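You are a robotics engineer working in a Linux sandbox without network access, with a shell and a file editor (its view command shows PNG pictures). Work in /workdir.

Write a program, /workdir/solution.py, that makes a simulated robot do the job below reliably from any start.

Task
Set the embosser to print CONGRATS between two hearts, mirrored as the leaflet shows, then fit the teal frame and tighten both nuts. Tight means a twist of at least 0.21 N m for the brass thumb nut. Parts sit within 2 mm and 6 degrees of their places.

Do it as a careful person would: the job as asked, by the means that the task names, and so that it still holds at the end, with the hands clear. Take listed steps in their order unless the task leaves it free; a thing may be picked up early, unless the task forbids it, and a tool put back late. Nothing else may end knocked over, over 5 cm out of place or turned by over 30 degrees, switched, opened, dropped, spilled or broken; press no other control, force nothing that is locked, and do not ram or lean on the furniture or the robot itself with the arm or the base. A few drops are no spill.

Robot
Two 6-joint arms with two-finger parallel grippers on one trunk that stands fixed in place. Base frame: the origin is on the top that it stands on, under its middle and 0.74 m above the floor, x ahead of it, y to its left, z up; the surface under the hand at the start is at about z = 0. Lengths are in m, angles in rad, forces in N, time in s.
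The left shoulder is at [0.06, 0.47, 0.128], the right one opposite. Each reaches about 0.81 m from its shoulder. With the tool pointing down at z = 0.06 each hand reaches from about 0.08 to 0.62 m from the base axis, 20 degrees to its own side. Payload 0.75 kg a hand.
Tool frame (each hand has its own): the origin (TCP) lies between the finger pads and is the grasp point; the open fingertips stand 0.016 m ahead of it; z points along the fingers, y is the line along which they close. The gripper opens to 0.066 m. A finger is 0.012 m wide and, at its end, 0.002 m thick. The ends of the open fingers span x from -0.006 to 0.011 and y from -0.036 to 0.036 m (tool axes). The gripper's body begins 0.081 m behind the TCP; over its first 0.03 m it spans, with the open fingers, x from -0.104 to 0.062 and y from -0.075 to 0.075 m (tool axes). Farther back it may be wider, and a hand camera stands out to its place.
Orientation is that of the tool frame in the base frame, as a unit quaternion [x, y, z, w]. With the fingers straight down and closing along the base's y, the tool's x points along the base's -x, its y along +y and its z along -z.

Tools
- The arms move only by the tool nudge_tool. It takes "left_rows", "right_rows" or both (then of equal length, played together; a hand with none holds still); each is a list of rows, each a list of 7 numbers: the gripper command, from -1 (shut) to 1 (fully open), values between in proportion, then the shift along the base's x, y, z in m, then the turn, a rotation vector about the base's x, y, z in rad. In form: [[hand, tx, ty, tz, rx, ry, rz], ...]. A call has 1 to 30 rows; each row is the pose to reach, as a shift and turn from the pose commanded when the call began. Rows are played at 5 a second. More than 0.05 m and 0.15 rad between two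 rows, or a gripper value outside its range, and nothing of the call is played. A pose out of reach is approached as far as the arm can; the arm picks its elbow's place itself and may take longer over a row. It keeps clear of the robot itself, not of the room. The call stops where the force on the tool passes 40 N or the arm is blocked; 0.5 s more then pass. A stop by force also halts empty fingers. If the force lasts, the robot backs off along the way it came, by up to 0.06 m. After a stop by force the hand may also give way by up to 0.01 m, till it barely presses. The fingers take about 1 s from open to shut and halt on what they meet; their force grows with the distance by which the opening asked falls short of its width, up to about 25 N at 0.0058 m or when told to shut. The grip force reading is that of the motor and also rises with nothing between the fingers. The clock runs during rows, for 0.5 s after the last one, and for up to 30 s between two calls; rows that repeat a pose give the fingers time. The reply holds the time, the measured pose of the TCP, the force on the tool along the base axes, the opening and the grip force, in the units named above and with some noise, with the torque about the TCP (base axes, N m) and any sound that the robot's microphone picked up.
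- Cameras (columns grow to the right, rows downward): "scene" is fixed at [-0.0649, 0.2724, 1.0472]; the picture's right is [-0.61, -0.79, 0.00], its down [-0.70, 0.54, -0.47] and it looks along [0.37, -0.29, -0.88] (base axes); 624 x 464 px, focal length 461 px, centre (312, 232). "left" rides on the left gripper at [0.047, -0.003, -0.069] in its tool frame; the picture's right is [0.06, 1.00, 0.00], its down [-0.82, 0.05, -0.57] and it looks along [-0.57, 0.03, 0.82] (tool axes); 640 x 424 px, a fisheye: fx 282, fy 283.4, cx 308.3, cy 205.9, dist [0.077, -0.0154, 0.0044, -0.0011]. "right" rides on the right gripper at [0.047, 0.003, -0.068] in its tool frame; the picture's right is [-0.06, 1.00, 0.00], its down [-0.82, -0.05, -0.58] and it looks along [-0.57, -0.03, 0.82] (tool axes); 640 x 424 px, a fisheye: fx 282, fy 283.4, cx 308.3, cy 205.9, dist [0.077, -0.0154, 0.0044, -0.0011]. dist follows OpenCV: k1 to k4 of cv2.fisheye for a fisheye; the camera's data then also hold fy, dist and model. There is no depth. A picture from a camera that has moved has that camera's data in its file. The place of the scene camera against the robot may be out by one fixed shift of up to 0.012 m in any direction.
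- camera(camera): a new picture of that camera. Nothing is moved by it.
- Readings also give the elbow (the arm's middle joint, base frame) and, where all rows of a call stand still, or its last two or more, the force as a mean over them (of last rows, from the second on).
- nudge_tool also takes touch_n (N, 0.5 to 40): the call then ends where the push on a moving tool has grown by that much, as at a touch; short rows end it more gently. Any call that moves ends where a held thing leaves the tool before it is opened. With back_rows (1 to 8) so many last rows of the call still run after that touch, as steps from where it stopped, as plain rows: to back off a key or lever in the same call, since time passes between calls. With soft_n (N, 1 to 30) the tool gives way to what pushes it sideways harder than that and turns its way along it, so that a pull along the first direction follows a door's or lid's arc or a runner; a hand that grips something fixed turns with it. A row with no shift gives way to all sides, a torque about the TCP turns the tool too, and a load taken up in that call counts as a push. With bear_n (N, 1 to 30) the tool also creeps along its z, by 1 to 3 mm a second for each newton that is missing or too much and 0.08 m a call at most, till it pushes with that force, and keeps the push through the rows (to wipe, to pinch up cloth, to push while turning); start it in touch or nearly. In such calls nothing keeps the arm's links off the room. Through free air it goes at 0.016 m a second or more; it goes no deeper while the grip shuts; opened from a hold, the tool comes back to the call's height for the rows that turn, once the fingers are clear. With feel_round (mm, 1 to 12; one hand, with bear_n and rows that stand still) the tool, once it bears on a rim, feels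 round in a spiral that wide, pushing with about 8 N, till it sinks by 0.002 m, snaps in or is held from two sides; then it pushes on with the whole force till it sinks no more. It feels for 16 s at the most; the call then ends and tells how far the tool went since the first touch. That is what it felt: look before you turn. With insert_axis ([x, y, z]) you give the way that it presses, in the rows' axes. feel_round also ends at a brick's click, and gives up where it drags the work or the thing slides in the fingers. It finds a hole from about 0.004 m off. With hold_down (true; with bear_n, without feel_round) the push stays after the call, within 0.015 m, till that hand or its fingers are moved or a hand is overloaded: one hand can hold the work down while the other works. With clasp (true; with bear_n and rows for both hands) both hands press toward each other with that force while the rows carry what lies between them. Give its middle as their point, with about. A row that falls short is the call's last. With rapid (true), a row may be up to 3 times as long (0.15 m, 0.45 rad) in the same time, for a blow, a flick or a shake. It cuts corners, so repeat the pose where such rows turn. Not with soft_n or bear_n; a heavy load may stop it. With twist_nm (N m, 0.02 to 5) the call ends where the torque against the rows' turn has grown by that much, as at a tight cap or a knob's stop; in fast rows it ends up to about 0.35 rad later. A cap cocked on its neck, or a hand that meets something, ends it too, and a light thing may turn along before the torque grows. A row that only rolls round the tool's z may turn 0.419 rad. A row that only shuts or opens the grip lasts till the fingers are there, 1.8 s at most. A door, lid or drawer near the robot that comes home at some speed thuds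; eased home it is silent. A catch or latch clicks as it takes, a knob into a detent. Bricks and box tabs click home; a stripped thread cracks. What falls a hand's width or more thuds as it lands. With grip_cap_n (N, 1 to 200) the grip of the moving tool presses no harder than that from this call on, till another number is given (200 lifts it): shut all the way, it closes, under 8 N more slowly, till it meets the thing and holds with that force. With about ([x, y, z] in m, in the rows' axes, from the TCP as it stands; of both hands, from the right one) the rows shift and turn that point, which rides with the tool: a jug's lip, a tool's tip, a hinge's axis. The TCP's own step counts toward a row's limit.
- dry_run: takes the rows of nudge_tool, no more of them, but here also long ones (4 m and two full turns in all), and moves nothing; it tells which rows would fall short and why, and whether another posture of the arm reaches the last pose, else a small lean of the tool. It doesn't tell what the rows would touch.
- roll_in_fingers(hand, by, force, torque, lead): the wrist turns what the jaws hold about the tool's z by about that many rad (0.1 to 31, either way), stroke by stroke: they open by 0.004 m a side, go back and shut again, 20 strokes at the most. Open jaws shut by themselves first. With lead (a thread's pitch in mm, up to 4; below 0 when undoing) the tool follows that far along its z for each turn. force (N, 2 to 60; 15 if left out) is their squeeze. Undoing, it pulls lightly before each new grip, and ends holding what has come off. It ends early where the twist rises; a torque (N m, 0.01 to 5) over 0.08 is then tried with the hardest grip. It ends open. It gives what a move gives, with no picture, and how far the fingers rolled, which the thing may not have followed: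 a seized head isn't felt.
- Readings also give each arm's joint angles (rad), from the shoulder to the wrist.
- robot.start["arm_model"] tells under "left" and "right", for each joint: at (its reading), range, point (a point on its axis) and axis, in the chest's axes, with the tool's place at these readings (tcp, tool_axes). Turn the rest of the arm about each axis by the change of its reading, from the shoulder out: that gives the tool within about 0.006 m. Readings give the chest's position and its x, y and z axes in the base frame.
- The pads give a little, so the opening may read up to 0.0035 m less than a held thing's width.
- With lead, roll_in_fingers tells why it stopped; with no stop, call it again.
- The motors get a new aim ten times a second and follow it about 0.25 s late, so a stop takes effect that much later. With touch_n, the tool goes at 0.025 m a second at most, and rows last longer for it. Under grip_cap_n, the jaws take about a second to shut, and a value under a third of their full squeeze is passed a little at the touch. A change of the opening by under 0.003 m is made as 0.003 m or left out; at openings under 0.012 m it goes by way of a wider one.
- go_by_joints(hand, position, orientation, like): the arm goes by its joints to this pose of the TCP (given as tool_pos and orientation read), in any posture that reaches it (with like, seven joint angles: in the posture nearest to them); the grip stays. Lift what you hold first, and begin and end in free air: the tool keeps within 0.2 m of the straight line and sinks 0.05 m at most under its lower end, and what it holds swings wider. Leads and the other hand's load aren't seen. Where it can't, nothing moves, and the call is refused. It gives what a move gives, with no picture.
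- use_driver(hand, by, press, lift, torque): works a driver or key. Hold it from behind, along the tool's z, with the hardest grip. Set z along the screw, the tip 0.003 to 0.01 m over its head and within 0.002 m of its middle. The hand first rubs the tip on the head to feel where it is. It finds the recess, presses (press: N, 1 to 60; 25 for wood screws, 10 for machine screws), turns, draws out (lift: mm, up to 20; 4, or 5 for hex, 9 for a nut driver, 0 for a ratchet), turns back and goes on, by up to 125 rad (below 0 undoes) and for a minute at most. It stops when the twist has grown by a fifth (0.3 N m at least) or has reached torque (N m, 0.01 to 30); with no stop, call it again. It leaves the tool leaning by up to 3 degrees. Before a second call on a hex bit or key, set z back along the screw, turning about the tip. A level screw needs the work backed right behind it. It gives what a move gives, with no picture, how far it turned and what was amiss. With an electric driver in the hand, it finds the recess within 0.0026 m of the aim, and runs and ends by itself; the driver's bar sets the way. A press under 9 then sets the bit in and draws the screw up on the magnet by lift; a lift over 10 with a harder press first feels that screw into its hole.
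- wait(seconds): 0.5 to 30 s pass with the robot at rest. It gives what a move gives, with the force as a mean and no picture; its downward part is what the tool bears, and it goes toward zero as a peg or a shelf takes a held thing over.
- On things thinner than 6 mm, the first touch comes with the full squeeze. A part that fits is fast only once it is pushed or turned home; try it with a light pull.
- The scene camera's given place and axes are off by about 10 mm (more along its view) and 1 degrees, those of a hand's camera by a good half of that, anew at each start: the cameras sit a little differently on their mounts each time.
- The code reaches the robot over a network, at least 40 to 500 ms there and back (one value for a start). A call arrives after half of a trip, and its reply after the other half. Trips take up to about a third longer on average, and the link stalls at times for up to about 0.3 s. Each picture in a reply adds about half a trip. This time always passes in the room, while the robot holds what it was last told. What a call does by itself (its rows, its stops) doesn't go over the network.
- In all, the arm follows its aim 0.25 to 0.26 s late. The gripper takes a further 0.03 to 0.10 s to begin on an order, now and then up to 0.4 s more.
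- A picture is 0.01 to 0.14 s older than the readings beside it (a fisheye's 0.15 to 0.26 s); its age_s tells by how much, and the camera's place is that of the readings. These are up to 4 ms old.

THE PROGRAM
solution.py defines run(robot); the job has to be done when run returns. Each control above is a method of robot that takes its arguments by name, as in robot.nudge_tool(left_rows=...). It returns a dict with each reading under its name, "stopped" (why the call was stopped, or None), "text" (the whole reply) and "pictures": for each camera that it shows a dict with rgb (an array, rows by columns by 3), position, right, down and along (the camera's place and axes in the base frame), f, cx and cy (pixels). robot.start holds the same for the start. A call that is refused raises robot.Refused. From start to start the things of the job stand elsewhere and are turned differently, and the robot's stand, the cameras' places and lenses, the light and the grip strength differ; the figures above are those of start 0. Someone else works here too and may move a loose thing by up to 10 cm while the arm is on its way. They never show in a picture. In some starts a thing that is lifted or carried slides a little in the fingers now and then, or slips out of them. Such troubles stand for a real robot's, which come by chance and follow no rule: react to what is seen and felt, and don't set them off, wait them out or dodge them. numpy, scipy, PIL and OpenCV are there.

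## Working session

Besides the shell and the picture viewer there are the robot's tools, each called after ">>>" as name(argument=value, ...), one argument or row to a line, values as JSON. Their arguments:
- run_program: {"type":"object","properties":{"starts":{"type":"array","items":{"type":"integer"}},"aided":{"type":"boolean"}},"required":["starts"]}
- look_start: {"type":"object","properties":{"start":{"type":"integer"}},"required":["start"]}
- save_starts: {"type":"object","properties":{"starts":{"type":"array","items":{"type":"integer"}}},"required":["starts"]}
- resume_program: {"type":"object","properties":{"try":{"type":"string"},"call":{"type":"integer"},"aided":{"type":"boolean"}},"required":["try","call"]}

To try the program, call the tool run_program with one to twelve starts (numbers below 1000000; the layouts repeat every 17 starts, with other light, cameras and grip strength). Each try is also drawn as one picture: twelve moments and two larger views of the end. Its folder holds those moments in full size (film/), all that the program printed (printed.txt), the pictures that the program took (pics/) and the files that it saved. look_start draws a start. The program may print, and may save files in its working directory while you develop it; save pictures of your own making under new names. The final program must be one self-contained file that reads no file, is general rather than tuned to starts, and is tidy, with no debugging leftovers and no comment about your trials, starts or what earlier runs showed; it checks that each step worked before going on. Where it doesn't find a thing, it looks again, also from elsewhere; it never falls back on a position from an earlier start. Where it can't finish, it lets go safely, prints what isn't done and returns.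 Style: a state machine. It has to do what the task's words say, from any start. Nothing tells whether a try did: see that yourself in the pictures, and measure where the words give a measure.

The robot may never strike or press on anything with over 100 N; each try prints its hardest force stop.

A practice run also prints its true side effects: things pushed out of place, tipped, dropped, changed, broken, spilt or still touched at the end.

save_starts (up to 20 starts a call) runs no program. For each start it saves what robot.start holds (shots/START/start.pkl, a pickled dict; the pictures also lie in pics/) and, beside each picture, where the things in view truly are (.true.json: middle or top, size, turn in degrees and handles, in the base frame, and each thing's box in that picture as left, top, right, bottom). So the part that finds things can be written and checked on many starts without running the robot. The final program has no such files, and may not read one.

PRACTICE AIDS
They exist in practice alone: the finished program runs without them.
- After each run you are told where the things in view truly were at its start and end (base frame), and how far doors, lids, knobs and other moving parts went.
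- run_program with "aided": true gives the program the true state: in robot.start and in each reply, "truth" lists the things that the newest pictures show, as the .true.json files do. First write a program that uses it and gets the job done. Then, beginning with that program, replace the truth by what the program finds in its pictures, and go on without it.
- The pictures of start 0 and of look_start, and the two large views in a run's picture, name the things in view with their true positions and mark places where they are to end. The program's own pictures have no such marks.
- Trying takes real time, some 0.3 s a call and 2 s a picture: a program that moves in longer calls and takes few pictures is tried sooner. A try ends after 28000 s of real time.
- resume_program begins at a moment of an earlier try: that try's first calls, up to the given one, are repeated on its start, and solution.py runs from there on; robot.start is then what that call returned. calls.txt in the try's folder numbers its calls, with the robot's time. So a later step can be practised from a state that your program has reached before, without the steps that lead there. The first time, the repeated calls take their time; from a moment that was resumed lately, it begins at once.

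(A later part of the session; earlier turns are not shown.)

```bash
cd /workdir; cat src/b_edges.py src/e_arm.py
```

```text
# ---------------------------------------------------------------- pictures and outline fitting

class Lens:
    """The fisheye of a hand camera."""

    def __init__(self, picture):
        self.f = np.array([picture["f"], picture.get("fy", picture["f"])], float)
        self.c = np.array([picture["cx"], picture["cy"]], float)
        self.k = np.array(picture["dist"], float)
        self.shape = picture["rgb"].shape[:2]
        v, u = np.mgrid[:self.shape[0], :self.shape[1]]
        self.grid = self.rays(np.stack([u, v], -1)).astype(np.float32)
        self.inside = self.grid[..., 2] > math.cos(60 * DEG)

    def _bend(self, t):
        t2 = t * t
        return 1 + t2 * (self.k[0] + t2 * (self.k[1] + t2 * (self.k[2] + t2 * self.k[3])))

    def project(self, X):
        r = np.hypot(X[..., 0], X[..., 1]) + 1e-12
        t = np.minimum(np.arctan2(r, X[..., 2]), 1.6)
        return X[..., :2] * (t * self._bend(t) / r)[..., None] * self.f + self.c

    def rays(self, uv):
        xy = (np.asarray(uv, float) - self.c) / self.f
        bent = np.linalg.norm(xy, axis=-1) + 1e-12
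        t = bent
        for _ in range(10):
            t = bent / self._bend(t)
        return np.concatenate([xy * (np.sin(t) / bent)[..., None], np.cos(t)[..., None]], -1)


class Photo:
    """A white-balanced picture with one channel for each colour that matters."""

    def __init__(self, rgb, lens):
        self.lens = lens
        img = cv2.GaussianBlur(rgb.astype(np.float32), (0, 0), 0.6)
        some = img[::4, ::4][lens.inside[::4, ::4]]
        top = some.max(1)
        grey = some[(top > 0.55 * np.percentile(top, 75)) & (top < 250)]
        chroma = np.log(grey[:, [0, 2]] + 1) - np.log(grey[:, 1:2] + 1)
        cast = np.median(chroma, 0)
        for radius in (0.15, 0.08, 0.05):
            near = np.linalg.norm(chroma - cast, axis=1) < radius
            if near.any():
                cast = np.median(chroma[near], 0)
        level = np.median(grey[:, 1])
        balanced = img / (np.exp([cast[0], 0, cast[1]]) * level).astype(np.float32)
        red, green, blue = np.log(balanced + 0.08).transpose(2, 0, 1)
        yellow, glare = (red + green) / 2 - blue, self._glare(img)
        self.channels = {"light": np.log(balanced.mean(2) + 0.25), "red": red - 1.3 * green + 0.3 * blue,
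                         "teal": (green + blue) / 2 - red, "yellow": yellow,
                         "yellow or glare": np.maximum(yellow, 0.9 * glare - 0.1),
                         "brass": np.maximum(balanced @ np.float32([0.6, 0.4, -1]), 1.4 * glare - 1)}
        self.clear = lens.inside.copy()

    @staticmethod
    def _glare(img):
        """Where polished brass may be too bright to show its colour: small patches that are burnt out."""
        bright = img[..., :2].min(2)
        around = cv2.resize(cv2.medianBlur(bright[::8, ::8].astype(np.uint8), 17), bright.shape[::-1])
        floor = around.clip(233, 247).astype(np.float32) + 3
        return np.clip((bright - floor) / (0.75 * (255 - floor)), 0, 1) * (around < 247)

    def sample(self, channel, uv):
        uv = np.asarray(uv, np.float32)
        return cv2.remap(self.channels[channel], uv[..., 0], uv[..., 1], cv2.INTER_LINEAR,
                         borderMode=cv2.BORDER_REPLICATE)

    def shows(self, uv):
        h, w = self.clear.shape
        u, v = np.round(uv[..., 0]).astype(int), np.round(uv[..., 1]).astype(int)
        return (u > 1) & (u < w - 2) & (v > 1) & (v < h - 2) & self.clear[v.clip(0, h - 1), u.clip(0, w - 1)]


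CHANNELS = ("light", "red", "teal", "brass")
BLEED = np.array([0, 0, 0, 0.6])        # pixels by which a bright ground eats into an edge of each channel


class Outline:
    """Sample points on the edges of a part, in its own frame.

    Each has its tangent, the way along which the channel rises (zero if either way may),
    and a face that must look at the camera. Boxes (low and high corner) hide what lies behind them.
    """

    def __init__(self, boxes=()):
        self.rows = np.zeros((0, 14))
        self.boxes = [(np.eye(4), np.array(lo, float), np.array(hi, float)) for lo, hi in boxes]

    def add(self, points, tangents, rising=(0, 0, 0), face=(0, 0, 0), channel="light", tag=0):
        rows = np.zeros((len(points), 14))
        rows[:, 0:3], rows[:, 3:6], rows[:, 6:9], rows[:, 9:12] = points, unit(tangents), rising, unit(face)
        rows[:, 12], rows[:, 13] = CHANNELS.index(channel), tag
        self.rows = np.vstack([self.rows, rows])

    def line(self, a, b, pitch, *args, trim=1.2 * MM, **kwargs):
        a, b = np.array(a, float), np.array(b, float)
        length = np.linalg.norm(b - a)
        count = max(1, round((length - 2 * trim) / pitch))
        along = (trim + (np.arange(count) + 0.5) / count * (length - 2 * trim)) / length
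        self.add(a + along[:, None] * (b - a), b - a, *args, **kwargs)

    def circle(self, centre, radius, count, outward, **kwargs):
        angles = np.arange(count) * 2 * math.pi / count
        out = np.stack([np.cos(angles), np.sin(angles), 0 * angles], 1)
        self.add(np.array(centre) + radius * out, np.cross(UP, out), outward * out, **kwargs)

    def joined(self, other, T=np.eye(4)):
        both = Outline()
        rows = other.rows.copy()
        rows[:, :12] = (rows[:, :12].reshape(-1, 4, 3) @ T[:3, :3].T).reshape(-1, 12)
        rows[:, :3] += T[:3, 3]
        both.rows = np.vstack([self.rows, rows])
        both.boxes = self.boxes + moved_boxes(other.boxes, T)
        return both


def moved_boxes(boxes, T):
    return [(T @ B, lo, hi) for B, lo, hi in boxes]


def hidden(points, eye, boxes, grow=0.0):
    """Which points lie behind one of the boxes, seen from the eye."""
    out = np.zeros(len(points), bool)
    for B, lo, hi in boxes:
        back = inv(B)
        start = apply(back, points)
        way = apply(back, eye) - start
        way[np.abs(way) < 1e-9] = 1e-9
        a, b = (lo - grow - start) / way, (hi + grow - start) / way
        enter, leave = np.minimum(a, b).max(1), np.maximum(a, b).min(1)
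        out |= (enter < leave) & (leave > 0) & (enter < 1)
    return out


class Fit:
    """Result of an outline fit: the pose in the camera, how firmly and which way the edges pull, and what matched."""

    def __init__(self, T, info, pull, rows, error):
        self.T, self.info, self.pull, self.rows, self.error = T, info, pull, rows, error
        self.count = int(np.sum(error < 1.0))
        self.share = self.count / max(len(error), 1)

    def share_of(self, tag, if_none=0.0):
        error = self.error[self.rows[:, 13] == tag]
        return float(np.mean(error < 1.0)) if len(error) > 3 else if_none

    def turned(self, angle):
        """The same fit, for a part that looks alike when it is turned by this angle."""
        turn = flat(0, 0, angle)
        A = adjoint(turn)
        return Fit(self.T @ turn, A.T @ self.info @ A, A.T @ self.pull, self.rows, self.error)


def edge_candidates(photo, outline, T, reach, blockers, far):
    """For each visible outline point: the edges along its normal, and how a small step moves it there."""
    rows, eye = outline.rows, inv(T)[:3, 3]
    to_eye = eye - rows[:, :3]
    uv = photo.lens.project(apply(T, rows[:, :3]))
    keep = photo.shows(uv) & (np.sum(unit(to_eye) * rows[:, 9:12], 1) >= np.where(rows[:, 9:12].any(1), 0.06, -1))
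    keep &= np.linalg.norm(to_eye, axis=1) < far
    keep[keep] = ~hidden(rows[keep, :3], eye, outline.boxes, -0.15 * MM)
    keep[keep] = ~hidden(rows[keep, :3], eye, blockers, 1.2 * MM)
    rows, uv = rows[keep], uv[keep]
    if len(rows) < 6:
        return None
    points = rows[:, :3]
    flow = np.stack([(photo.lens.project(apply(T, points + 1e-5 * axis)) - uv) / 1e-5 for axis in np.eye(3)], -1)
    tangent = unit(np.einsum("nij,nj->ni", flow, rows[:, 3:6]))
    normal = tangent[:, ::-1] * [-1, 1]
    across = np.einsum("ni,nij->nj", normal, flow)
    sign = np.sign(np.sum(across * rows[:, 6:9], 1))
    s = np.arange(-reach - 1.5, reach + 1.6, 0.5)
    slope = np.zeros((len(rows), len(s) - 4))
    for index in np.unique(rows[:, 12]):
        mine = rows[:, 12] == index
        line = uv[mine, None] + normal[mine, None] * s[:, None]
        profile = sum(photo.sample(CHANNELS[int(index)], line + side * tangent[mine, None]) for side in (-1.2, 0, 1.2))
        slope[mine] = (profile[:, 4:] + profile[:, 3:-1] - profile[:, 1:-3] - profile[:, :-4]) / 9
    slope = np.where(sign[:, None] == 0, np.abs(slope), slope * sign[:, None])
    before, here, after = slope[:, :-2], slope[:, 1:-1], slope[:, 2:]
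    peaks = np.where((here > before) & (here >= after) & (here > 0.008), here, 0)
    place = s[3:-3] + 0.25 * (before - after) / np.minimum(before - 2 * here + after, -1e-9)
    place -= (sign * BLEED[rows[:, 12].astype(int)])[:, None]
    best = np.argsort(-peaks, 1)[:, :4]
    peaks, place = np.take_along_axis(peaks, best, 1), np.take_along_axis(place, best, 1)
    weight = peaks / (peaks + 0.02) * np.sqrt(peaks / (peaks[:, :1] + 1e-9))
    return rows, np.hstack([across, np.cross(points, across)]), np.where(peaks > 0, place, 1e3), weight


def fit_outline(photo, outline, T, cov, blockers=(), far=0.6, starts=60):
    """Finds a part near the pose T (in the camera), which is uncertain by cov (in the part's axes)."""
    prior = np.linalg.inv(cov)
    rng = np.random.default_rng(0)
    total = np.zeros(6)
    found = edge_candidates(photo, outline, T, 1, blockers, far)
    if found is None:
        return None
    wide = float(np.clip(2.5 * np.sqrt(np.percentile(np.einsum("ni,ij,nj->n", found[1], cov, found[1]), 80)), 3, 40))
    for reach, tries, widths in ((wide, starts, np.geomspace(max(wide / 4, 1.5), 1.0, 9)),
                                 (max(3.0, wide / 4), 1, (1.5, 1.0, 1.0, 0.7)), (2.5, 1, (0.7, 0.6, 0.5, 0.5))):
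        found = edge_candidates(photo, outline, T @ step_to_pose(total), round(reach), blockers, far)
        if found is None:
            return None
        rows, J, place, weight = found
        outer = (J[:, :, None] * J[:, None, :]).reshape(len(J), 36)
        steps = rng.standard_normal((tries, 6)) @ np.linalg.cholesky(cov).T
        steps[0] = 0
        for width in widths:
            miss = place - (steps @ J.T)[..., None]
            pull = weight / (1 + (miss / width) ** 2) ** 2
            trust = pull / (pull.sum(2, keepdims=True) + 0.1) / (2 * width ** 2)
            info = (trust.sum(2) @ outer).reshape(-1, 6, 6)
            force = (trust * miss).sum(2) @ J - (steps + total) @ prior
            steps = steps + np.linalg.solve(info + prior, force[..., None])[..., 0]
        miss = place - (steps @ J.T)[..., None]
        score = (weight / (1 + miss ** 2)).max(2).sum(1)
        best = int(np.argmax(score - 0.5 * np.einsum("mi,ij,mj->m", steps + total, prior, steps + total)))
        total = pose_to_step(step_to_pose(total) @ step_to_pose(steps[best]))
    return Fit(T @ step_to_pose(total), info[best], prior @ total, rows, np.abs(miss[best]).min(1))



# ---------------------------------------------------------------- the arms

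DOWN = pose(np.diag([-1.0, 1.0, -1.0]))     # the tool pointing down, its camera towards the robot
FULL_OPENING, FULL_SQUEEZE = 66 * MM, 200
SAFE_FOLD = 0.1


class Interrupted(Exception):
    """A move was stopped or fell far short."""


def fold_margin(q):
    """About how much farther an arm may fold before its hand meets the upper arm or the arm's foot."""
    across = math.sin(q[5]) ** 2
    at_upper_arm = min(2.99 - 0.3 * q[4] - 0.06 * (across + abs(q[3])), 2.77)
    at_foot = 2.85 - 0.15 * q[1] - 0.28 * q[4] - 0.04 * across
    return min(at_upper_arm, at_foot) - q[2]


class Drive:
    """How an arm's joints trail their aims: by a sag under gravity, and by a play against the way they go.

    It is learnt from move to move, together with the offset between the true aim and the one reckoned here.
    """

    SAG = np.diag([0, 0.065, 0.029, 0.02, 0.03, 0]) + np.diag([0, -0.037, 0, 0, 0], 1)
    PLAY = np.array([4.6, 10.5, 7.6, 2.2, 1.7, 5.5]) * 1e-3
    SCATTER = np.array([1.2, 2.0, 1.5, 2.0, 2.2, 2.5]) * 1e-3
    WANDER = 0.75 * MM

    def __init__(self):
        self.bias, self.play = np.zeros(6), self.PLAY.copy()
        self.cov = spread(*mm(3, 3, 3), 0.008, 0.008, 0.008, *self.SCATTER, *self.PLAY / 6)

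    def lead(self, J, way=0):
        return self.SAG @ J[2] + self.bias + way * self.play

    def doubt_aim(self, sigma):
        self.cov[:6], self.cov[:, :6] = 0, 0
        self.cov[:6, :6] = anyhow(sigma, 3 * sigma)

    def learn(self, T, J, lag, way, travel):
        """Takes the lag after a free move; gives the change that the reckoned aim needs."""
        self.cov[6:12, 6:12] += spread(*self.SCATTER / 3) * min(0.02 + travel, 1)
        offset = np.linalg.solve(J, np.block([[np.eye(3), np.zeros((3, 3))], [np.zeros((3, 3)), T[:3, :3]]]))
        moved = way != 0
        H = np.hstack([offset, np.eye(6), np.diag(way)])[moved]
        noise = spread(*self.SCATTER[moved]) + self.WANDER ** 2 * H[:, :3] @ H[:, :3].T
        gain = self.cov @ H.T @ np.linalg.inv(H @ self.cov @ H.T + noise)
        change = gain @ (lag - self.lead(J, way))[moved]
        self.cov -= gain @ H @ self.cov
        self.bias += change[6:12]
        self.play += change[12:]
        return -offset @ change[:6]


class Arm:
    """One arm. Its true joint angles are the read ones plus an error that the cameras measure."""

    JOINTS = [0, 1, 3, 4, 5, 6]
    SHOULDER, WRIST = [1], [3, 4, 5]
    WOBBLE = np.array([0.7, 0.9, 1.2, 2.0, 2.0, 2.0]) * 1e-3
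    STRAIGHT_ELBOW = 0.45

    def __init__(self, robot, side, belief):
        self.robot, self.side, self.belief = robot, side, belief
        start, model = robot.start, robot.start["arm_model"][side]
        chest = pose(orthonormal(start["chest axes"]), start["chest position"])
        self.home = np.array(model["at"])[self.JOINTS]
        self.limits = np.array(model["range"])[self.JOINTS].T
        self.points = apply(chest, np.array(model["point"])[self.JOINTS])
        self.axes = unit(np.array(model["axis"])[self.JOINTS] @ chest[:3, :3].T)
        self.home_pose = chest @ pose(orthonormal(model["tool_axes"]), model["tcp"])
        self.shoulder = self.points[1]
        self.roll_way = np.eye(6)[5] * np.sign(self.axes[5] @ self.home_pose[:3, 2])

        self.error = np.zeros(12)           # a lasting part, and a part that changes with the posture
        belief.enrol(self, spread(*np.array([1.2, 1.2, 1.5, 3, 3, 4]) * DEG, *self.WOBBLE))
        picture = start["pictures"][side]
        self.lens = Lens(picture)
        given = pose(orthonormal([picture["right"], picture["down"], picture["along"]]), picture["position"])
        self.camera = Thing(belief, "camera", None, inv(self.home_pose) @ given,
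                            spread(*mm(4, 4, 7), 0.01, 0.01, 0.01), self)

        self.q = self.home.copy()
        self.opening, self.grip = start[f"{side}_opening"], 1.0
        self.drive, self.trim = Drive(), np.zeros(6)
        self.aim = self.q + self.drive.lead(self.jacobian(self.q)[1])

    # -- kinematics

    def chain(self, q):
        """The tool's pose, and the twist that each joint gives it."""
        R, p, twists = np.eye(3), np.zeros(3), np.zeros((2, 6, 3))
        for i, (axis, point, turn) in enumerate(zip(self.axes, self.points, q - self.home)):
            twists[0, i], twists[1, i] = R @ point + p, R @ axis
            R = R @ rot(axis * turn)
            p = twists[0, i] - R @ point
        return pose(R, p) @ self.home_pose, np.vstack([np.cross(twists[0], twists[1]).T, twists[1].T])

    def tool_at(self, q):
        return self.chain(q + self.error[:6] + self.error[6:])[0]

    def pose(self):
        return self.tool_at(self.q)

    def sensitivity(self):
        S = np.zeros((6, len(self.belief.cov)))
        S[:, self.slot] = np.tile(self.chain(self.q + self.error[:6] + self.error[6:])[1], 2)
        return S

    def correct(self, step):
        self.error += step

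    def jacobian(self, q):
        T, twists = self.chain(q)
        return T, adjoint(shift(*-T[:3, 3])) @ twists

    def _miss(self, q, T):
        now, J = self.jacobian(q)
        return gap(now, T), J

    def solve(self, T, near=None, roll_slack=0.0):
        """Joint readings that put the true tool at T, or None. The last joint may stop short by roll_slack."""
        error = self.error[:6] + self.error[6:]
        if near is None:
            way = T[:3, 3] - self.shoulder
            q = np.array([math.atan2(way[1], way[0]) * self.axes[0, 2], 0.2, 1.4, 0, 1.5, 0])
            q[5] = rotvec(self.chain(q)[0][:3, :3].T @ T[:3, :3])[2] * self.roll_way[5]
        else:
            q = near + error
        for _ in range(20):
            miss, J = self._miss(q, T)
            if np.abs(miss).max() < 1e-5:
                break
            step = np.linalg.solve(J.T @ J + 1e-6 * np.eye(6), J.T @ miss)
            q = q + step / max(1.0, np.abs(step).max() / 0.4)
        else:
            return None
        q = q - error
        if near is None:
            q[5] = wrap(q[5])
        allowed = q.clip(self.limits[0] + 0.06, self.limits[1] - 0.06)
        in_range = np.all(np.abs(q - allowed) <= np.eye(6)[5] * roll_slack)
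        return allowed if in_range and q[2] >= self.STRAIGHT_ELBOW and fold_margin(allowed) > -0.08 else None

    def can_pass(self, path):
        """Whether the arm stays clear of itself along these joint angles. Where that is close, the robot is asked."""
        if min(map(fold_margin, path)) > SAFE_FOLD:
            return True
        lead_in = np.linspace(self.aim, path[0] - 0.5 * np.eye(6)[2], 16)[1:]
        aims = [q + self.drive.lead(self.jacobian(q)[1]) + 0.02 * np.eye(6)[2] for q in path]
        verdict = self.robot.dry_run(**self._rows([*lead_in, *aims]))["text"]
        short = re.search(r"fall short: row ([\d, ]+)", verdict)
        return not short or int(short[1].split()[-1]) <= len(lead_in)

    def fine_step(self, now, goal):
        """The turns of shoulder and wrist that take a held pose to the goal's place and heading,
        and the shift and turn that the wrist contributes."""
        J = (adjoint(shift(*-now[:3, 3])) @ self.sensitivity()[:, self.slot])[[0, 1, 2, 5], :6]
        step, joints = np.zeros(6), self.SHOULDER + self.WRIST
        step[joints] = np.linalg.solve(J[:, joints], gap(now, goal)[[0, 1, 2, 5]])
        return step, J[:, self.WRIST] @ step[self.WRIST]

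    # -- readings

    def read(self, reply):
        """Takes the joint angles that agree best with the read ones and with the read pose of the tool."""
        side = self.side
        q = np.array(reply[f"{side}_joint angles"])[self.JOINTS]
        miss, J = self._miss(q, pose(Rotation.from_quat(reply[f"{side}_orientation"]).as_matrix(),
                                     reply[f"{side}_tool_pos"]))
        weighted = J.T / np.square([0.1 * MM, 0.0008]).repeat(3)
        q = q + np.linalg.solve(weighted @ J + np.eye(6) / 0.0007 ** 2, weighted @ miss)
        travel = np.abs(q - self.q) @ [1, 1, 1, 1, 1, 0.3]
        keep = math.exp(-travel / 0.5 - min(travel, 0.02))
        self.error[6:] *= keep
        self.belief.fade(slice(self.slot.start + 6, self.slot.stop), keep, (1 - keep ** 2) * spread(*self.WOBBLE))
        self.q, self.opening = q, reply[f"{side}_opening"]
        return reply

    def snap(self):
        return self.robot.camera(camera=self.side)["pictures"][self.side]["rgb"]

    # -- moves

    def lose_aim(self):
        """After a stop the robot aims so as to stay where it is."""
        self.aim = self.q + self.drive.lead(self.jacobian(self.q)[1])
        self.drive.doubt_aim(2.5 * MM)

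    def _rows(self, aims):
        base = self.chain(self.aim)[0]
        return {f"{self.side}_rows": [[self.grip, *gap(base, self.chain(aim)[0]).tolist()] for aim in aims]}

    def _play(self, aims, **options):
        reply = self.read(self.robot.nudge_tool(**self._rows(aims), **options))
        self.aim = aims[-1].copy()
        if reply["stopped"] or "out of reach" in reply["text"] or np.abs(self.aim - self.q).max() > 0.15:
            self.lose_aim()
            raise Interrupted(reply["stopped"] or f"the {self.side} arm fell short")
        return reply

    def _drive(self, aims):
        steps = []
        for a, b in zip([self.aim] + aims, aims):
            step = gap(self.chain(a)[0], self.chain(b)[0])
            count = math.ceil(max(np.linalg.norm(step[:3]) / 0.045, np.linalg.norm(step[3:]) / 0.135, 1))
            steps += list(np.linspace(a, b, count + 1)[1:])
        steps += steps[-1:]
        for first in range(0, len(steps), 30):
            self._play(steps[first:first + 30])
            if self.grip == -1 and self.opening < 8 * MM:
                raise Interrupted("the fingers are empty")

    def _paced(self, knots, speed):
        """Joint angles along the knots, one for each row, easing in and out."""
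        steps = [gap(self.chain(a)[0], self.chain(b)[0]) for a, b in zip(knots, knots[1:])]
        along = np.cumsum([0] + [max(np.linalg.norm(step[:3]) / (0.2 * speed), np.linalg.norm(step[3:]) / 0.11, 1e-6)
                                 for step in steps])
        count = math.ceil(along[-1] + min(4.0, 2 * along[-1]))
        pace = np.minimum(np.minimum(np.arange(1, count + 1) / 3, (np.arange(count, 0, -1) / 4) ** 1.5), 1)
        return np.stack([np.interp(np.cumsum(pace) / pace.sum() * along[-1], along, joint)
                         for joint in np.transpose(knots)], 1)

    def follow(self, legs, speed=0.12, touching=False):
        """Goes through the legs, each a list of joint angles that leads on from the one before."""
        before, start, place, way, aims = self.q, self.q, self.q, np.zeros(6), []
        self.trim = np.zeros(6)
        for leg in legs:
            for q in self._paced([start, *leg], speed):
                driven = np.abs(q - place) > 0.0015
                way, place = np.where(driven, np.sign(q - place), way), np.where(driven, q, place)
                aims.append((q + self.drive.lead(self.jacobian(q)[1], way)).clip(*self.limits))
            start = leg[-1]
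        if aims:
            self._drive(aims)
        if aims and not touching:
            travel = np.abs(self.q - before)
            way = way * (travel > 0.004)
            self.aim += self.drive.learn(*self.jacobian(self.q), self.aim - self.q, way, travel.sum())

    def turn_joints(self, step, joints):
        """Turns only the given joints. The others are aimed at the middle of their play, where they stay put.
        A joint leaps as it breaks loose, so a short turn takes a run-up."""
        way = np.zeros(6)
        way[joints] = np.sign(step[joints]) * (np.abs(step[joints]) > 0.0016)
        step, before = step * (way != 0), self.q
        start = self.q + self.drive.lead(self.jacobian(self.q)[1], way) + self.trim
        goal = start + step
        short = (way != 0) & (np.abs(step) < 0.006) & np.isin(range(6), self.WRIST)
        start = np.where(short, goal - way * (0.01 + 2 * self.drive.play), start)
        self._drive([start] * (1 + short.any()) + [start + share * (goal - start) for share in (0.4, 0.75, 1)])
        if joints is self.WRIST:
            self.trim[joints] += np.clip((step - self.q + before) / 2, -0.003, 0.003)[joints]

    def straight(self, q_from, T, roll_slack=0.2):
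        """A leg on which the tool goes straight to T, or None."""
        start = self.tool_at(q_from)
        step = gap(start, T)
        count = math.ceil(max(np.linalg.norm(step[:3]) / 0.015, np.linalg.norm(step[3:]) / 0.2, 1))
        leg = [q_from]
        for share in np.arange(1, count + 1) / count:
            leg.append(self.solve(pose(rot(step[3:] * share) @ start[:3, :3], start[:3, 3] + step[:3] * share),
                                  leg[-1], roll_slack))
            if leg[-1] is None:
                return None
        return leg[1:]

    def glide(self, T, speed=0.05, touching=False):
        leg = self.straight(self.q, T)
        if leg is None:
            raise Interrupted(f"the {self.side} arm cannot reach")
        self.follow([leg], speed, touching)

    def settle(self, T, within, tries=3):
        for _ in range(tries):
            self.glide(T)
            if np.linalg.norm(gap(self.pose(), T)[:3]) < within:
                break

    def set_opening(self, opening):
        self.grip = float(np.clip(2 * opening / FULL_OPENING - 1, -1, 1))
        self._play([self.aim] * 2, grip_cap_n=FULL_SQUEEZE)

    def _sweep(self, step, pace):
        shares = np.linspace(0, 1, min(math.ceil(abs(step[5]) / pace), 24) + 1)[1:]
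        return [self.aim + share * step for share in (*shares, 1, 1)]

    def roll(self, turn):
        """Rolls the last joint briskly, clockwise from behind."""
        self._play(self._sweep(turn * self.roll_way, 0.42), rapid=True)

    def screw(self, turn, pace, pitch, squeeze, twist):
        """Shuts the fingers and rolls them down a thread; tells whether the twist rose as far as given.
        Shutting and rolling are one call, so that the twist counts from nothing."""
        sink = turn / (2 * math.pi) * pitch / self.jacobian(self.q)[1][2, 1]
        self.grip = -1.0
        try:
            self._play([self.aim] * 4 + self._sweep(turn * self.roll_way - sink * np.eye(6)[1], pace),
                       rapid=pace > 0.14, grip_cap_n=squeeze, twist_nm=twist)
        except Interrupted as stop:
            if "torque" not in str(stop):
                raise
            return True
        return False
```

```bash
cd /workdir; cat dev/rec.py; cat dev/rp.py; cat dev/x12.py; cat dev/x10.py; cat dev/ed.py
```

```text
# ---- development harness
import pickle, time, traceback, sys, os, io
np.set_printoptions(precision=1, suppress=True, linewidth=200)
class Recorder:
    def __init__(s, robot):
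        s._r = robot; s.start = robot.start; s.Refused = robot.Refused; s.file = open("log.pkl", "wb"); s.note("start", {}, robot.start); s.t0 = time.time(); s.clock = 0; s.n = 0; s.now = robot.start.get("truth", [])
    def __getattr__(s, name):
        f = getattr(s._r, name)
        def call(**k):
            r = f(**k); s.clock = r.get("clock", s.clock); s.n += 1; s.last = r
            c = dict(r); c["pictures"] = {n: {**p, "rgb": cv2.imencode(".png", p["rgb"])[1]} for n, p in r.get("pictures", {}).items()}
            s.note(name, k, c)
            if time.time() - s.t0 > LIMIT * 60: raise TimeoutError("dev time limit")
            if r.get("truth"): s.now = r["truth"]
            return r
        return call
    def note(s, *e): pickle.dump(e, s.file); s.file.flush()
    def save(s): s.file.close()
class _P(pickle.Pickler):
    def persistent_id(s, o):
        if isinstance(o, Recorder): return ("robot",)
        if isinstance(o, enum.Enum): return ("state", o.name)
        if isinstance(o, type) and globals().get(o.__name__) is o: return ("class", o.__name__)
        if id(o) in s.shared: return ("shared", s.shared[id(o)])
class _U(pickle.Unpickler):
    def persistent_load(s, p):
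        return s.robot if p[0] == "robot" else State[p[1]] if p[0] == "state" else s.shared[p[1]] if p[0] == "shared" else globals()[p[1]]
def _shared(job): return [job.scene.glyphs, job.scene.templates, job.right.lens, job.left.lens] + [g.outline for g in job.scene.glyphs.values()]
def _dump(o, name, shared=()):
    p = _P(open(name, "wb")); p.shared = {id(x): i for i, x in enumerate(shared)}; p.dump(o)
def _load(name, robot, shared=()):
    u = _U(open(name, "rb")); u.robot = robot; u.shared = shared; return u.load()
def load_job(folder, n, robot): return _load(f"{folder}/ck/{n:04d}.pkl", robot, _load(f"{folder}/ck/shared.pkl", robot))
LOG = None
def say(*a): print(*a, file=LOG, flush=True)
def instrument(robot):
    obs = Scene.observe
    def observe(s, arm):
        v = obs(s, arm)
        _dump(JOB, f"ck/p{robot.n:04d}.pkl", _shared(JOB)) if os.environ.get("CKPICS") else None
        say(f"   pic {robot.n}", arm.side, " ".join(f"{t.kind}:{f.count}/{len(f.error)}" + ("" if t in v.seen else "!") for t, f in v.attempts.items() if f), "parts", "".join(p.kind[0] if p not in v.seen else "[" + p.kind[0] + "]" for p in s.loose()),
            *(["held", pose_to_step(inv(JOB.grip.hold @ JOB.part.local) ) * 1e3] if JOB.holding() else []))
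        return v
    Scene.observe = observe
    tj = Arm.turn_joints
    def turn_joints(s, step, joints):
        q = s.q; tj(s, step, joints)
        say(f"   turn {robot.n}", (step * 1e3)[joints], "got", (s.q - q) * 1e3, *(["at", pose_to_step(inv(JOB.place(0)) @ JOB.part.pose()) * 1e3] if JOB.holding() else []))
    Arm.turn_joints = turn_joints
    sk = Job.stroke
    def stroke(s, turn, pace, squeeze, twist):
        at = (inv(s.arm.pose()) @ s.part.pose())[:3, 3] * 1e3; r = sk(s, turn, pace, squeeze, twist)
        t = [x for x in robot.now if "nut" in x["name"] and np.linalg.norm(np.array(x["centre"][:2]) - s.part.position()[:2]) < .04] + [x for x in robot.now if "rail" in x["name"]]
        say(f"   stroke {robot.n}", turn, twist, r, at, "h %.2f" % (s.height() * 1e3), *(["yaw", (t[0]["yaw"] - t[1]["yaw"]) % 360, t[0]["centre"][2], t[1]["centre"][:2], t[1]["yaw"]] if len(t) == 2 else []))
        return r
    Job.stroke = stroke
    for st in State:
        name = st.name.lower()
        if not hasattr(Job, name): continue
        def wrapped(s, f=getattr(Job, name), name=name):
            _dump(s, f"ck/{robot.n:04d}.pkl", _shared(s)) if not os.path.exists(f"ck/{robot.n:04d}.pkl") else None
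            t = time.process_time(); say(f"{robot.n} t={robot.clock:.0f} {name}", s.step.name if s.step else "", s.arm.side)
            try: r = f(s)
            except Interrupted as e: say("   STOP", str(e)[:100]); raise
            if name == "choose" and r is State.APPROACH: say("   grip", s.grip.arm.side, s.part.position() * 1e3, "direct", s.grip.direct, "cost %.1f" % s.grip.cost, "open", s.grip.opening, "q", [round(float(x), 2) for x in s.grip.q], "cpu %.1f" % (time.process_time() - t))
            if name == "grasp": say("   opening", s.arm.opening)
            if name == "verify": say("   done", bool(s.step.part), pose_to_step(inv(s.place(0)) @ s.part.pose()) * 1e3)
            return r
        setattr(Job, name, wrapped)
def run(robot):
    global JOB, LOG
    robot = Recorder(robot); os.makedirs("ck", exist_ok=True); LOG = open("trace.txt", "w")
    try:
        if RESUME: JOB = load_job(*RESUME, robot); robot.n = RESUME[1]
        else: JOB = Job(robot)
        _dump(_shared(JOB), "ck/shared.pkl"); instrument(robot)
        (globals().get("experiment") or Job.run)(JOB)
        print("errors", [a.error[:6] / DEG for a in JOB.scene.arms], "clock", robot.clock)
    except Exception: traceback.print_exc(file=sys.stdout)
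    finally: robot.save()
RESUME = None; LIMIT = 75; cv2.setNumThreads(1)
_load_job = load_job
def load_job(*a):
    job = _load_job(*a); job.scene.__dict__.setdefault("visits", np.zeros(CELLS.shape[:2])); return job
_load_job2 = load_job
def load_job(*a):
    job = _load_job2(*a)
    for s in job.steps: s.__dict__.setdefault("screwed", False)
    return job
import re
exec(open('/workdir/dev/lib.py').read()); exec(open('/workdir/dev/rec.py').read())
def read_log(run):
    f=open(f'/workdir/runs/{run}/log.pkl','rb'); out=[]
    while True:
        try: e=pickle.load(f)
        except Exception: return out
        if isinstance(e,list): return e
        out.append(e)
class Done(BaseException): pass
class Replay(Recorder):
    class Refused(Exception): pass
    def __init__(s, run, n=0, stop=10**9):
        s.log=read_log(run); s.start=s.log[0][2]; s.stop=stop; s.clock=0; s.now=[]
        m=re.findall(r'^RESUME *= *\(.*, *(\d+)\)',open(f'/workdir/runs/{run}/solution.py').read(),re.M); s.base=int(m[-1]) if m else 0; s.n=n
    def entry(s,n):
        name,k,r=s.log[n-s.base]; r=dict(r); r['pictures']={c:{**p,'rgb':cv2.imdecode(p['rgb'],1)} for c,p in r['pictures'].items()}; return name,k,r
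    def __getattr__(s,name):
        def call(**k):
            s.n+=1
            if s.n>s.stop or s.n-s.base>=len(s.log): raise Done()
            nm,_,r=s.entry(s.n); assert nm==name,(s.n,nm,name); s.clock=r.get('clock',s.clock); s.now=r.get('truth',s.now); return r
        return call
def job_at(run,n):
    """the job's state just before call n is answered (n is a picture), by feeding readings"""
    cks=sorted(int(f[:4]) for f in os.listdir(f'/workdir/runs/{run}/ck') if f[0] in '01'); k=max(c for c in cks if c<n)
    R=REP.get(run) or REP.setdefault(run,Replay(run)); R.n=k; job=load_job(f'/workdir/runs/{run}',k,R)
    for i in range(k+1,n):
        nm,kw,r=R.entry(i); R.n=i
        if nm=='camera': R.n=i-1; job.scene.observe(job.right if kw['camera']=='right' else job.left)
        else:
            for a in job.scene.arms: a.read(r) if a.side+'_rows' in kw or kw.get('hand')==a.side else None
    R.n=n-1
    return job,R,(job.right if R.entry(n)[1]['camera']=='right' else job.left)
REP={}
def show(run,n,sc=3,box=None,draw=True):
    job,R,arm=job_at(run,n); v=job.scene.observe(arm); im=big(R.entry(n)[2]['pictures'][arm.side]['rgb'],sc)
    if draw:
        for t,f in v.attempts.items(): drawfit(im,arm.lens,f,sc,{'rail':(255,128,0),'frame':(0,255,255)}.get(t.kind,(0,255,0)))
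    if box: im=im[box[1]*sc:box[3]*sc,box[0]*sc:box[2]*sc].copy()
    return label(im,f'{run} {n}'),job,v
if __name__=='__main__':
    run=sys.argv[1]; sc=int(sys.argv[2]); box=eval(sys.argv[3]); cols=int(sys.argv[4])
    sheet([show(run,abs(int(n)),sc,box,int(n)>0)[0] for n in sys.argv[5:]],cols,'/workdir/dev/a.png')
def run_until(job, test):
    while not test():
        try: job.state = getattr(job, job.state.name.lower())()
        except (Interrupted, job.robot.Refused) as reason:
            say("   recover", reason); job.state = State.RECOVER
        if job.state in (State.FINISH, State.DONE): raise RuntimeError(job.trouble)
def experiment(job):
    sc = job.scene; rng = np.random.default_rng(1)
    run_until(job, lambda: job.surveyed)
    Job.missing = lambda s: []; job.row_checked = True
    for i, s in enumerate(job.steps): s.done = i != 11
    n = 0; log = []; cycle = 0
    for p in sc.loose():
        if p.kind == "nut" and p.position()[1] > -0.2: sc.parts.remove(p)
    while n < 130 and [p for p in sc.loose() if p.kind == "nut"]:
        cycle += 1; new = cycle % 2; JAWS["nut"] = Jaws(28, (46, 40, 35), *((7, 4) if new else (10, 0)), range(0, 360, 20), 15); log.append("|N" if new else "|O")
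        job.state = State.CHOOSE; job.step and setattr(job.step, "tries", 0)
        try: run_until(job, lambda: job.state in (State.CARRY, State.RELAY))
        except Exception as e: log.append(f"end {e}"); break
        arm, part = job.arm, job.part; last = None; origin = job.origin
        try:
            for k in range(13):
                if k:
                    for _ in range(50):
                        q = arm.solve(flat(rng.uniform(.25, .42), arm.shoulder[1] * rng.uniform(.3, 1), rng.uniform(-3, 3), 0.09) @ DOWN)
                        if q is not None and abs(q[5] - arm.q[5]) < 2.5 and fold_margin(q) > .15: break
                    job.travel(arm, q); n += 1
                sc.observe(arm) if k % 3 == 0 else None; at = part.local[:3, 3] * 1e3
                if last is None or np.abs(at - last).max() > 1: log.append(f"{at[0]:.1f},{at[2]:.1f}")
                last = at
            job.bring_over(origin); job.set_down(origin); sc.observe(arm)
        except Interrupted as e:
            log.append(f"OUT@{n} t={job.robot.clock:.0f}"); job.recover()
    print(" ".join(log))
def run_until(job, test):
    while not test():
        try: job.state = getattr(job, job.state.name.lower())()
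        except (Interrupted, job.robot.Refused) as reason:
            say("   recover", reason); job.state = State.RECOVER
        if job.state in (State.FINISH, State.DONE): raise RuntimeError(job.trouble)
def experiment(job):
    sc = job.scene; rng = np.random.default_rng(int(abs(job.robot.start["right_tool_pos"][0]) * 1e4 + job.robot.start["left_tool_pos"][0] * 1e5))
    run_until(job, lambda: job.steps[1].done); job.robot.t0 = time.time()
    Job.missing = lambda s: []
    plan = [(2, "tiles"), (3, "pocket"), (4, "edge"), (5, "lean"), (6, "lean"), (7, "lean"), (8, "plain"), (9, "edge"), (11, "lean"), (12, "edge")]
    job.row_checked = True
    for index, how in plan:
        for i, s in enumerate(job.steps): s.done = i != index
        job.state = State.CHOOSE
        try:
            run_until(job, lambda: job.state is State.CARRY or job.state is State.RELAY and how in ("lean", "plain"))
        except Exception as e:
            say("skip", index, e); job.trouble = None; continue
        arm, part = job.arm, job.part; rail = sc.rail.pose(); q = None
        for _ in range(200):
            if how == "tiles": T = rail @ flat(0.085 + rng.uniform(-.01, .01), rng.uniform(-.008, .008), rng.uniform(-3, 3), 0.055)
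            if how == "pocket": T = rail @ flat(0.02 + rng.uniform(-.01, .01), rng.uniform(-.008, .008), rng.uniform(-3, 3), 0.05)
            if how == "edge": T = rail @ flat({4: -.03, 9: -.08, 12: .12}[index], rng.choice([-1, 1]) * rng.uniform(.026, .036), rng.uniform(-3, 3), 0.055)
            if how == "plain": T = shift(z=0.06) @ job.origin
            if how == "lean":
                a = rng.uniform(0, 6.3); T = shift(z=0.075) @ job.origin @ pose(rot(np.array([math.cos(a), math.sin(a), 0]) * rng.uniform(45, 80) * DEG))
            q = arm.solve(T @ inv(part.local))
            if q is not None and job.room().clearance([arm.tool_at(q)], 0.05, 0.02) > 0.008: break
            q = None
        if q is None: q = arm.q
        try:
            job.travel(arm, q); at = part.position(); arm.set_opening(0.05); sc.forget(part); job.part = None
            say("DROP", job.robot.n, part.kind, how, at * 1e3)
            job.rise(arm)
            for d, yaws in ((0.2, (0,)), (0.16, (1.2, 0.6, 0)), (0.13, (-1.2, -0.6, 0))):
                job.look_from_afar(arm, at, d, yaws)
                say("   TRUE", [(t["name"], t["centre"], t.get("yaw"), t.get("tilt")) for t in job.robot.now if np.linalg.norm(np.array(t["centre"][:2]) - at[:2]) < .07 and (t.get("tilt", 0) > 3 or part.kind.lower() + " " in t["name"] + " " or "heart" in t["name"])])
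            for p in sc.loose():
                if p.position()[2] > 0.005: sc.forget(p)
        except Interrupted as e:
            say("failed", e); job.state = State.RECOVER; job.recover()
def sub(f,a,b,n=1):
    s=open(f).read(); assert s.count(a)>=1,(f,a); assert n!=1 or s.count(a)==1,(f,a,s.count(a)); open(f,'w').write(s.replace(a,b))
def between(f,a,z,b):
    s=open(f).read(); assert s.count(a)==1,(f,a,s.count(a)); i=s.index(a); j=s.index(z,i); open(f,'w').write(s[:i]+b+s[j:])
A,B,C,D,E_,F,G,H,I=['/workdir/src/'+x for x in 'a_math.py b_edges.py c_parts.py d_belief.py e_arm.py f_scene.py g_plan.py h_steps.py i_job.py'.split()]
```

```bash
cd /workdir; sort -u /tmp/reads1.txt > /tmp/reads2.txt; wc -l /tmp/reads2.txt; head -3 /tmp/reads2.txt; cat dev/reads.py; python3 - <<'E'
import numpy as np, collections
R=[l.split() for l in open('/tmp/reads2.txt')]
R=[r for r in R if len(r)>=11 and r[2]!='nut']
print(len(R))
# cluster by run+place; the truth = kind with the highest summed score*share
rows=[]
for run in set(r[0] for r in R):
    rs=[r for r in R if r[0]==run]
    for r in rs:
        p=np.array(list(map(float,r[7:9])))
        near=[o for o in rs if np.linalg.norm(np.array(list(map(float,o[7:9])))-p)<14]
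        c=collections.Counter()
        for o in near: c[o[2]]+=float(o[3])**6*float(o[5])
        rows.append((r, c.most_common(1)[0][0], len(near)))
bad=[x for x in rows if x[0][2]!=x[1]]
for b in sorted(bad): print(' '.join(b[0]),'|',b[1],b[2])
g=np.array([[float(x[0][3]),float(x[0][4]),float(x[0][5])] for x in rows if x[0][2]==x[1]])
for p in (0.2,1,3,10,50): print(p,np.percentile(g,p,0))
E
```

```text
1992 /tmp/reads2.txt
036_start100 11 E 0.958 0.86 0.9 113 188.0 -367.0 -1.0 -86 - 0 0
036_start100 11 G 0.983 1.03 0.94 118 81.0 -314.0 -1.0 161 G 0.8 160
036_start100 11 N 0.978 0.92 0.88 107 104.0 -188.0 -0.0 141 N 0.95 -39
exec(open('/workdir/dev/rp.py').read().split("if __name__")[0])
out=open(sys.argv[1],'w'); cur=[None]
old=Scene._note
def note(s,view,score,kind,outline,fit,T):
    known=[p for p in s.loose() if np.linalg.norm((p.position()-T[:3,3])[:2])<0.014]
    k=known[0] if known else None
    print(cur[0],view.arm.robot.n,kind,round(score,3),round(float(view.sharpness(T[:3,3])),2),round(fit.share,2),fit.count,*np.round(T[:3,3]*1e3),round(yaw_of(T)/DEG),k.kind if k else '-',round(k.quality,2) if k else 0,round(yaw_of(k.pose())/DEG) if k else 0,file=out,flush=True)
    return old(s,view,score,kind,outline,fit,T)
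Scene._note=note
for run in sys.argv[2:]:
    cur[0]=run; R=REP.setdefault(run,Replay(run))
    cks=sorted(int(f[:4]) for f in os.listdir(f'/workdir/runs/{run}/ck') if f[0] in '01')
    for a,b in zip(cks[1:],cks[2:]):
        if a>260: break
        pics=[i for i in range(a+1,b+1) if R.log[i][0]=='camera']
        if pics:
            try: job,_,arm=job_at(run,pics[-1]); job.scene.observe(arm)
            except Exception as e: print('ERR',run,a,repr(e)[:80])
    del REP[run]
1817
036_start101 113 N 0.972 1.89 0.88 103 319.0 10.0 -0.0 26 N 1.73 26 | G 2
036_start85 145 G 0.981 1.86 0.9 105 213.0 53.0 -2.0 -159 G 1.71 -158 | N 3
036_start85 78 A 0.895 0.7 0.6 56 341.0 -349.0 0.0 -14 P 0.97 -96 | P 9
036_start85 87 A 0.883 0.71 0.64 75 340.0 -348.0 0.0 -13 P 0.97 -96 | P 9
036_start87 250 S 0.97 1.78 0.84 99 333.0 -5.0 -2.0 -31 S 1.76 148 | N 2
036_start97 11 ♥ 0.922 0.85 0.72 64 267.0 -7.0 -2.0 -2 - 0 0 | N 2
036_start97 126 N 0.96 1.67 0.78 102 266.0 6.0 -0.0 171 N 1.88 -8 | ♥ 4
036_start97 36 S 0.896 0.68 0.93 91 268.0 17.0 0.0 -80 - 0 0 | N 2
036_start97 51 A 0.884 0.77 0.56 54 386.0 -334.0 0.0 -13 P 0.94 -99 | P 7
036_start97 9 ♥ 0.938 0.79 0.75 76 279.0 3.0 -1.0 -5 ♥ 0.67 -2 | N 2
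037_start102 150 G 0.975 1.6 0.92 106 214.0 55.0 -0.0 -158 G 1.72 -158 | N 5
037_start104 108 N 0.979 1.72 0.89 102 333.0 -5.0 -1.0 137 N 1.72 138 | S 2
037_start106 80 P 0.831 1.55 0.42 49 127.0 -265.0 -0.0 -58 R 0.98 -7 | R 5
037_start109 36 ♥ 0.845 0.65 0.62 65 413.0 99.0 -0.0 -43 S 1.0 -122 | S 5
037_start109 51 A 0.77 0.79 0.47 53 392.0 -399.0 1.0 1 P 1.01 -97 | P 7
037_start109 87 A 0.808 0.71 0.57 64 393.0 -399.0 0.0 3 P 1.01 -97 | P 7
037_start110 216 ♥ 0.876 0.64 0.61 58 247.0 65.0 -1.0 -72 S 0.97 33 | S 6
037_start111 50 A 0.766 0.7 0.62 70 345.0 -397.0 2.0 2 P 1.02 -96 | P 8
0.2 [0.772596 0.6      0.45192 ]
1 [0.868 0.61  0.66 ]
3 [0.901 0.64  0.74 ]
10 [0.929 0.69  0.8  ]
50 [0.972 0.97  0.9  ]
```

```bash
cd /workdir; cat dev/lib.py; grep -n "pic" runs/036_start101/trace.txt | awk '$2>=318 && $2<=385' | cut -c1-150 | head -30; echo; grep -n "pic" runs/037_start109/trace.txt | awk '$3>=305 && $3<=366' | cut -c1-150 | head -30; echo;  grep -n "pic" runs/037_start113/trace.txt | awk '$3>=325 && $3<=350' | cut -c1-150|head -20; echo; grep -n "pic" runs/036_start101/trace.txt | awk '$3>=318 && $3<=385' | cut -c1-150 | head -30
```

```text
import glob,os,json,pickle,sys
exec(''.join(open(f).read() for f in sorted(glob.glob('/workdir/src/*.py'))))
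np.set_printoptions(precision=3,suppress=True,linewidth=190)
_L={}
def lens_of(p):
    k=(p['f'],p['cx'],p['cy'])
    if k not in _L: _L[k]=Lens(p)
    return _L[k]
def camT(p): return pose(orthonormal([p['right'],p['down'],p['along']]),p['position'])
def toolT(r,h): return pose(Rotation.from_quat(r[h+'_orientation']).as_matrix(),r[h+'_tool_pos'])
def loadpic(f):
    d=json.load(open(f[:-4]+'.json')); d['rgb']=cv2.imread(f)[:,:,::-1].copy(); return d
def big(rgb,sc): return cv2.resize(np.ascontiguousarray(rgb[:,:,::-1]),None,fx=sc,fy=sc,interpolation=cv2.INTER_CUBIC)
def dots(im,uv,col,sc,r=1):
    for u in np.atleast_2d(uv):
        if np.all(np.abs(u)<5000): cv2.circle(im,tuple(np.round(((u+.5)*sc-.5)*16).astype(int).tolist()),r*16,col,-1,cv2.LINE_AA,4)
def drawfit(im,lens,fit,sc,col=(0,255,0)):
    if fit is None: return
    uv=lens.project(apply(fit.T,fit.rows[:,:3])); dots(im,uv[fit.error<1],col,sc,2); dots(im,uv[fit.error>=1],col,sc,3); dots(im,uv[fit.error>=1],(0,0,255),sc,2)
def sheet(ims,cols,name):
    ims=list(ims); H=max(i.shape[0] for i in ims); W=max(i.shape[1] for i in ims)
    ims=[np.pad(i,((0,H-i.shape[0]),(0,W-i.shape[1]),(0,0))) for i in ims]
    while len(ims)%cols: ims.append(np.zeros_like(ims[0]))
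    cv2.imwrite(name,np.vstack([np.hstack(ims[k:k+cols]) for k in range(0,len(ims),cols)]))
def label(im,t,y=15,col=(0,255,255)): cv2.putText(im,str(t),(4,y),0,.5,col,1,cv2.LINE_AA); return im
def nominal_mount(h):
    return pose(Rotation.from_euler('xyz',[-35.08,0,86.55 if h=='left' else 93.45],True).as_matrix(),[.0471,-.0026 if h=='left' else .0026,-.0684])

267:   pic 306 right rail:91/98 frame:73/81 ♥:48/55 R:82/87 A:91/102 G:75/79 O:64/75 N:72/77 C:59/66 T:55/56 parts EPnn
272:   pic 309 right  parts EPn[n]
279:   pic 316 right rail:41/41 frame:35/37 parts E[P]n
282:   pic 318 right rail:104/104 frame:83/90 ♥:60/62 G:76/78 O:74/74 N:75/80 C:71/73 parts E[P]n[n]
286:   pic 321 right rail:28/28 frame:34/34 parts E[P]n[n]
291:   pic 327 right rail:119/137 frame:117/127 ♥:30/31 O:72/73 C:64/68 nut:52/57 parts [E]Pn held [-2.8 -0.1  7.8  0.8 10.6  0. ]
293:   pic 329 right rail:101/126 frame:110/124 ♥:57/61 O:67/71 C:61/65 nut:52/56 parts [E]Pn held [-2.8 -0.1  7.7  0.8  9.9  0. ]
295:   pic 331 right rail:103/125 frame:112/119 ♥:57/61 O:68/71 C:62/65 nut:52/56 parts EPn held [-2.7 -0.1  7.6  2.2  8.7  0. ]
299:   pic 335 right rail:133/147 frame:121/128 ♥:62/63 O:72/74 C:67/69 nut:18/59! parts [E]Pn
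303:   pic 337 right rail:103/108 frame:49/60 ♥:60/64 G:71/71 O:77/77 N:75/80 C:72/76 parts EPn[n]
307:   pic 340 right rail:43/43 frame:62/82 ♥:61/63 G:74/75 O:75/75 N:72/80 C:68/72 parts EPnn
310:   pic 342 right rail:102/110 frame:50/61 ♥:63/65 G:71/71 O:77/77 N:75/80 C:74/76 parts EPn[n]
314:   pic 345 right rail:22/22 frame:33/33 ♥:58/63 O:39/40 C:53/56 parts [E][P]n[n]
319:   pic 350 right rail:111/136 frame:112/125 ♥:14/18! O:71/73 C:62/65 nut:41/60 parts [E]Pn held [-0.8 -1.5  1.2  7.3 -6.9 -0. ]
321:   pic 352 right rail:104/128 frame:108/117 ♥:58/62 O:69/71 C:62/64 nut:41/60 parts EPn held [-0.8 -1.4  1.2  5.2 -5.9 -0. ]
328:   pic 359 right rail:100/126 frame:106/117 ♥:57/61 O:68/71 C:62/64 nut:39/60 parts EPn held [-0.8 -1.4  1.1  4.6 -9.6  0. ]
332:   pic 363 right rail:134/147 frame:120/125 ♥:60/63 O:73/74 C:65/68 nut:13/60! parts [E]Pn
336:   pic 365 right rail:106/109 frame:47/60 ♥:63/65 G:71/71 O:77/77 N:76/80 C:73/76 parts EPn

298:   pic 333 right  parts En[P]
301:   pic 335 right rail:53/53 frame:26/37! ♥:56/60 C:66/67 parts En[P]
304:   pic 337 right  parts EnP
307:   pic 339 right  parts En[P]
310:   pic 341 right rail:94/99 frame:54/63 G:36/39 O:61/61 T:85/85 S:92/92 R:40/42 ♥:58/62 A:78/80 N:50/55 parts EnP
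313:   pic 343 right rail:99/106 frame:52/64 G:71/72 O:77/79 ♥:61/62 C:70/71 N:74/81 parts EnP
316:   pic 345 right rail:25/39 frame:29/29! parts EnP
319:   pic 348 left rail:36/39 frame:35/46 ♥:54/59 parts EnP

284:   pic 324 right rail:19/19! frame:11/16! parts E[P]n
287:   pic 326 right rail:129/129 frame:59/64 ♥:71/83 C:77/81 O:86/86 R:82/86 G:75/77 N:78/86 parts EPn[n]
291:   pic 329 right rail:19/21 frame:29/42! parts EPnn
294:   pic 331 right rail:53/53 ♥:9/11! C:11/12! O:19/20! G:40/44 N:30/30 parts E[P]n
297:   pic 333 right rail:143/145 frame:73/85 ♥:63/69 A:74/79 C:89/97 T:66/66 O:95/103 R:86/91 S:71/72 G:86/88 N:98/102 parts E[P]n
300:   pic 335 right rail:72/75 frame:87/106 ♥:12/15! C:10/13! O:29/30 N:39/53 parts E[P]n[n]
304:   pic 338 right rail:18/22 frame:34/46 ♥:54/63 C:57/64 O:14/14! parts EPnn
307:   pic 340 right rail:54/54 ♥:9/12! C:18/19! O:28/30 G:48/54 N:37/39 parts E[P]n
310:   pic 342 right rail:135/136 frame:108/120 ♥:68/73 A:71/74 C:81/85 T:67/67 O:92/101 R:81/84 G:80/83 N:82/85 parts E[P]n
313:   pic 344 right  parts EPn
316:   pic 346 right rail:117/117 frame:43/51 ♥:61/65 C:69/72 O:80/80 parts E[P]n[n]
320:   pic 349 right rail:66/72 frame:99/128 ♥:17/17! parts E[P]nn
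323:   pic 351 right rail:52/52 ♥:11/11! C:14/14! O:27/28 G:45/49 N:32/33 parts E[P]n
326:   pic 353 right rail:87/87 frame:33/34 ♥:66/70 A:70/73 C:71/76 T:63/64 O:92/96 R:76/81 G:76/80 N:79/84 parts E[P]n
329:   pic 355 right rail:127/127 frame:46/54 ♥:62/66 C:71/73 O:81/81 N:71/80 parts E[P]n[n]
333:   pic 358 right rail:21/21 frame:22/34! ♥:38/39 C:65/78 O:72/78 N:50/55 parts E[P]nn
336:   pic 360 right rail:52/52 frame:5/6! ♥:10/12! C:17/17! O:28/29 G:45/49 N:33/35 parts E[P]n
339:   pic 362 right rail:89/89 frame:35/36 ♥:68/71 A:70/73 C:73/76 T:63/65 O:87/97 R:78/81 G:77/80 N:79/83 parts E[P]n
342:   pic 364 right  parts EPn
345:   pic 366 right rail:145/146 frame:74/85 ♥:56/57 A:87/101 C:69/71 ♥:58/64 T:74/83 O:80/82 R:90/100 S:77/79 G:90/93 N:76/84 parts E[P][n]
348:   pic 368 right rail:128/128 frame:46/54 ♥:63/67 C:70/73 O:81/81 N:72/82 parts E[P]n[n]
352:   pic 372 right rail:21/24 frame:40/55 ♥:50/63 parts EPnn
355:   pic 375 right rail:52/52 frame:7/8! ♥:10/11! C:14/15! O:26/28 G:44/48 N:33/33 parts E[P]n
358:   pic 377 right rail:82/82 frame:29/35! ♥:67/72 A:67/72 C:85/90 O:77/84 R:76/80 G:75/77 N:79/82 parts E[P]n
361:   pic 379 right rail:67/70 frame:72/118 ♥:59/62 C:71/79 O:79/81 N:11/13! parts EPn[n]
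365:   pic 382 right  parts E[P]n[n]
```

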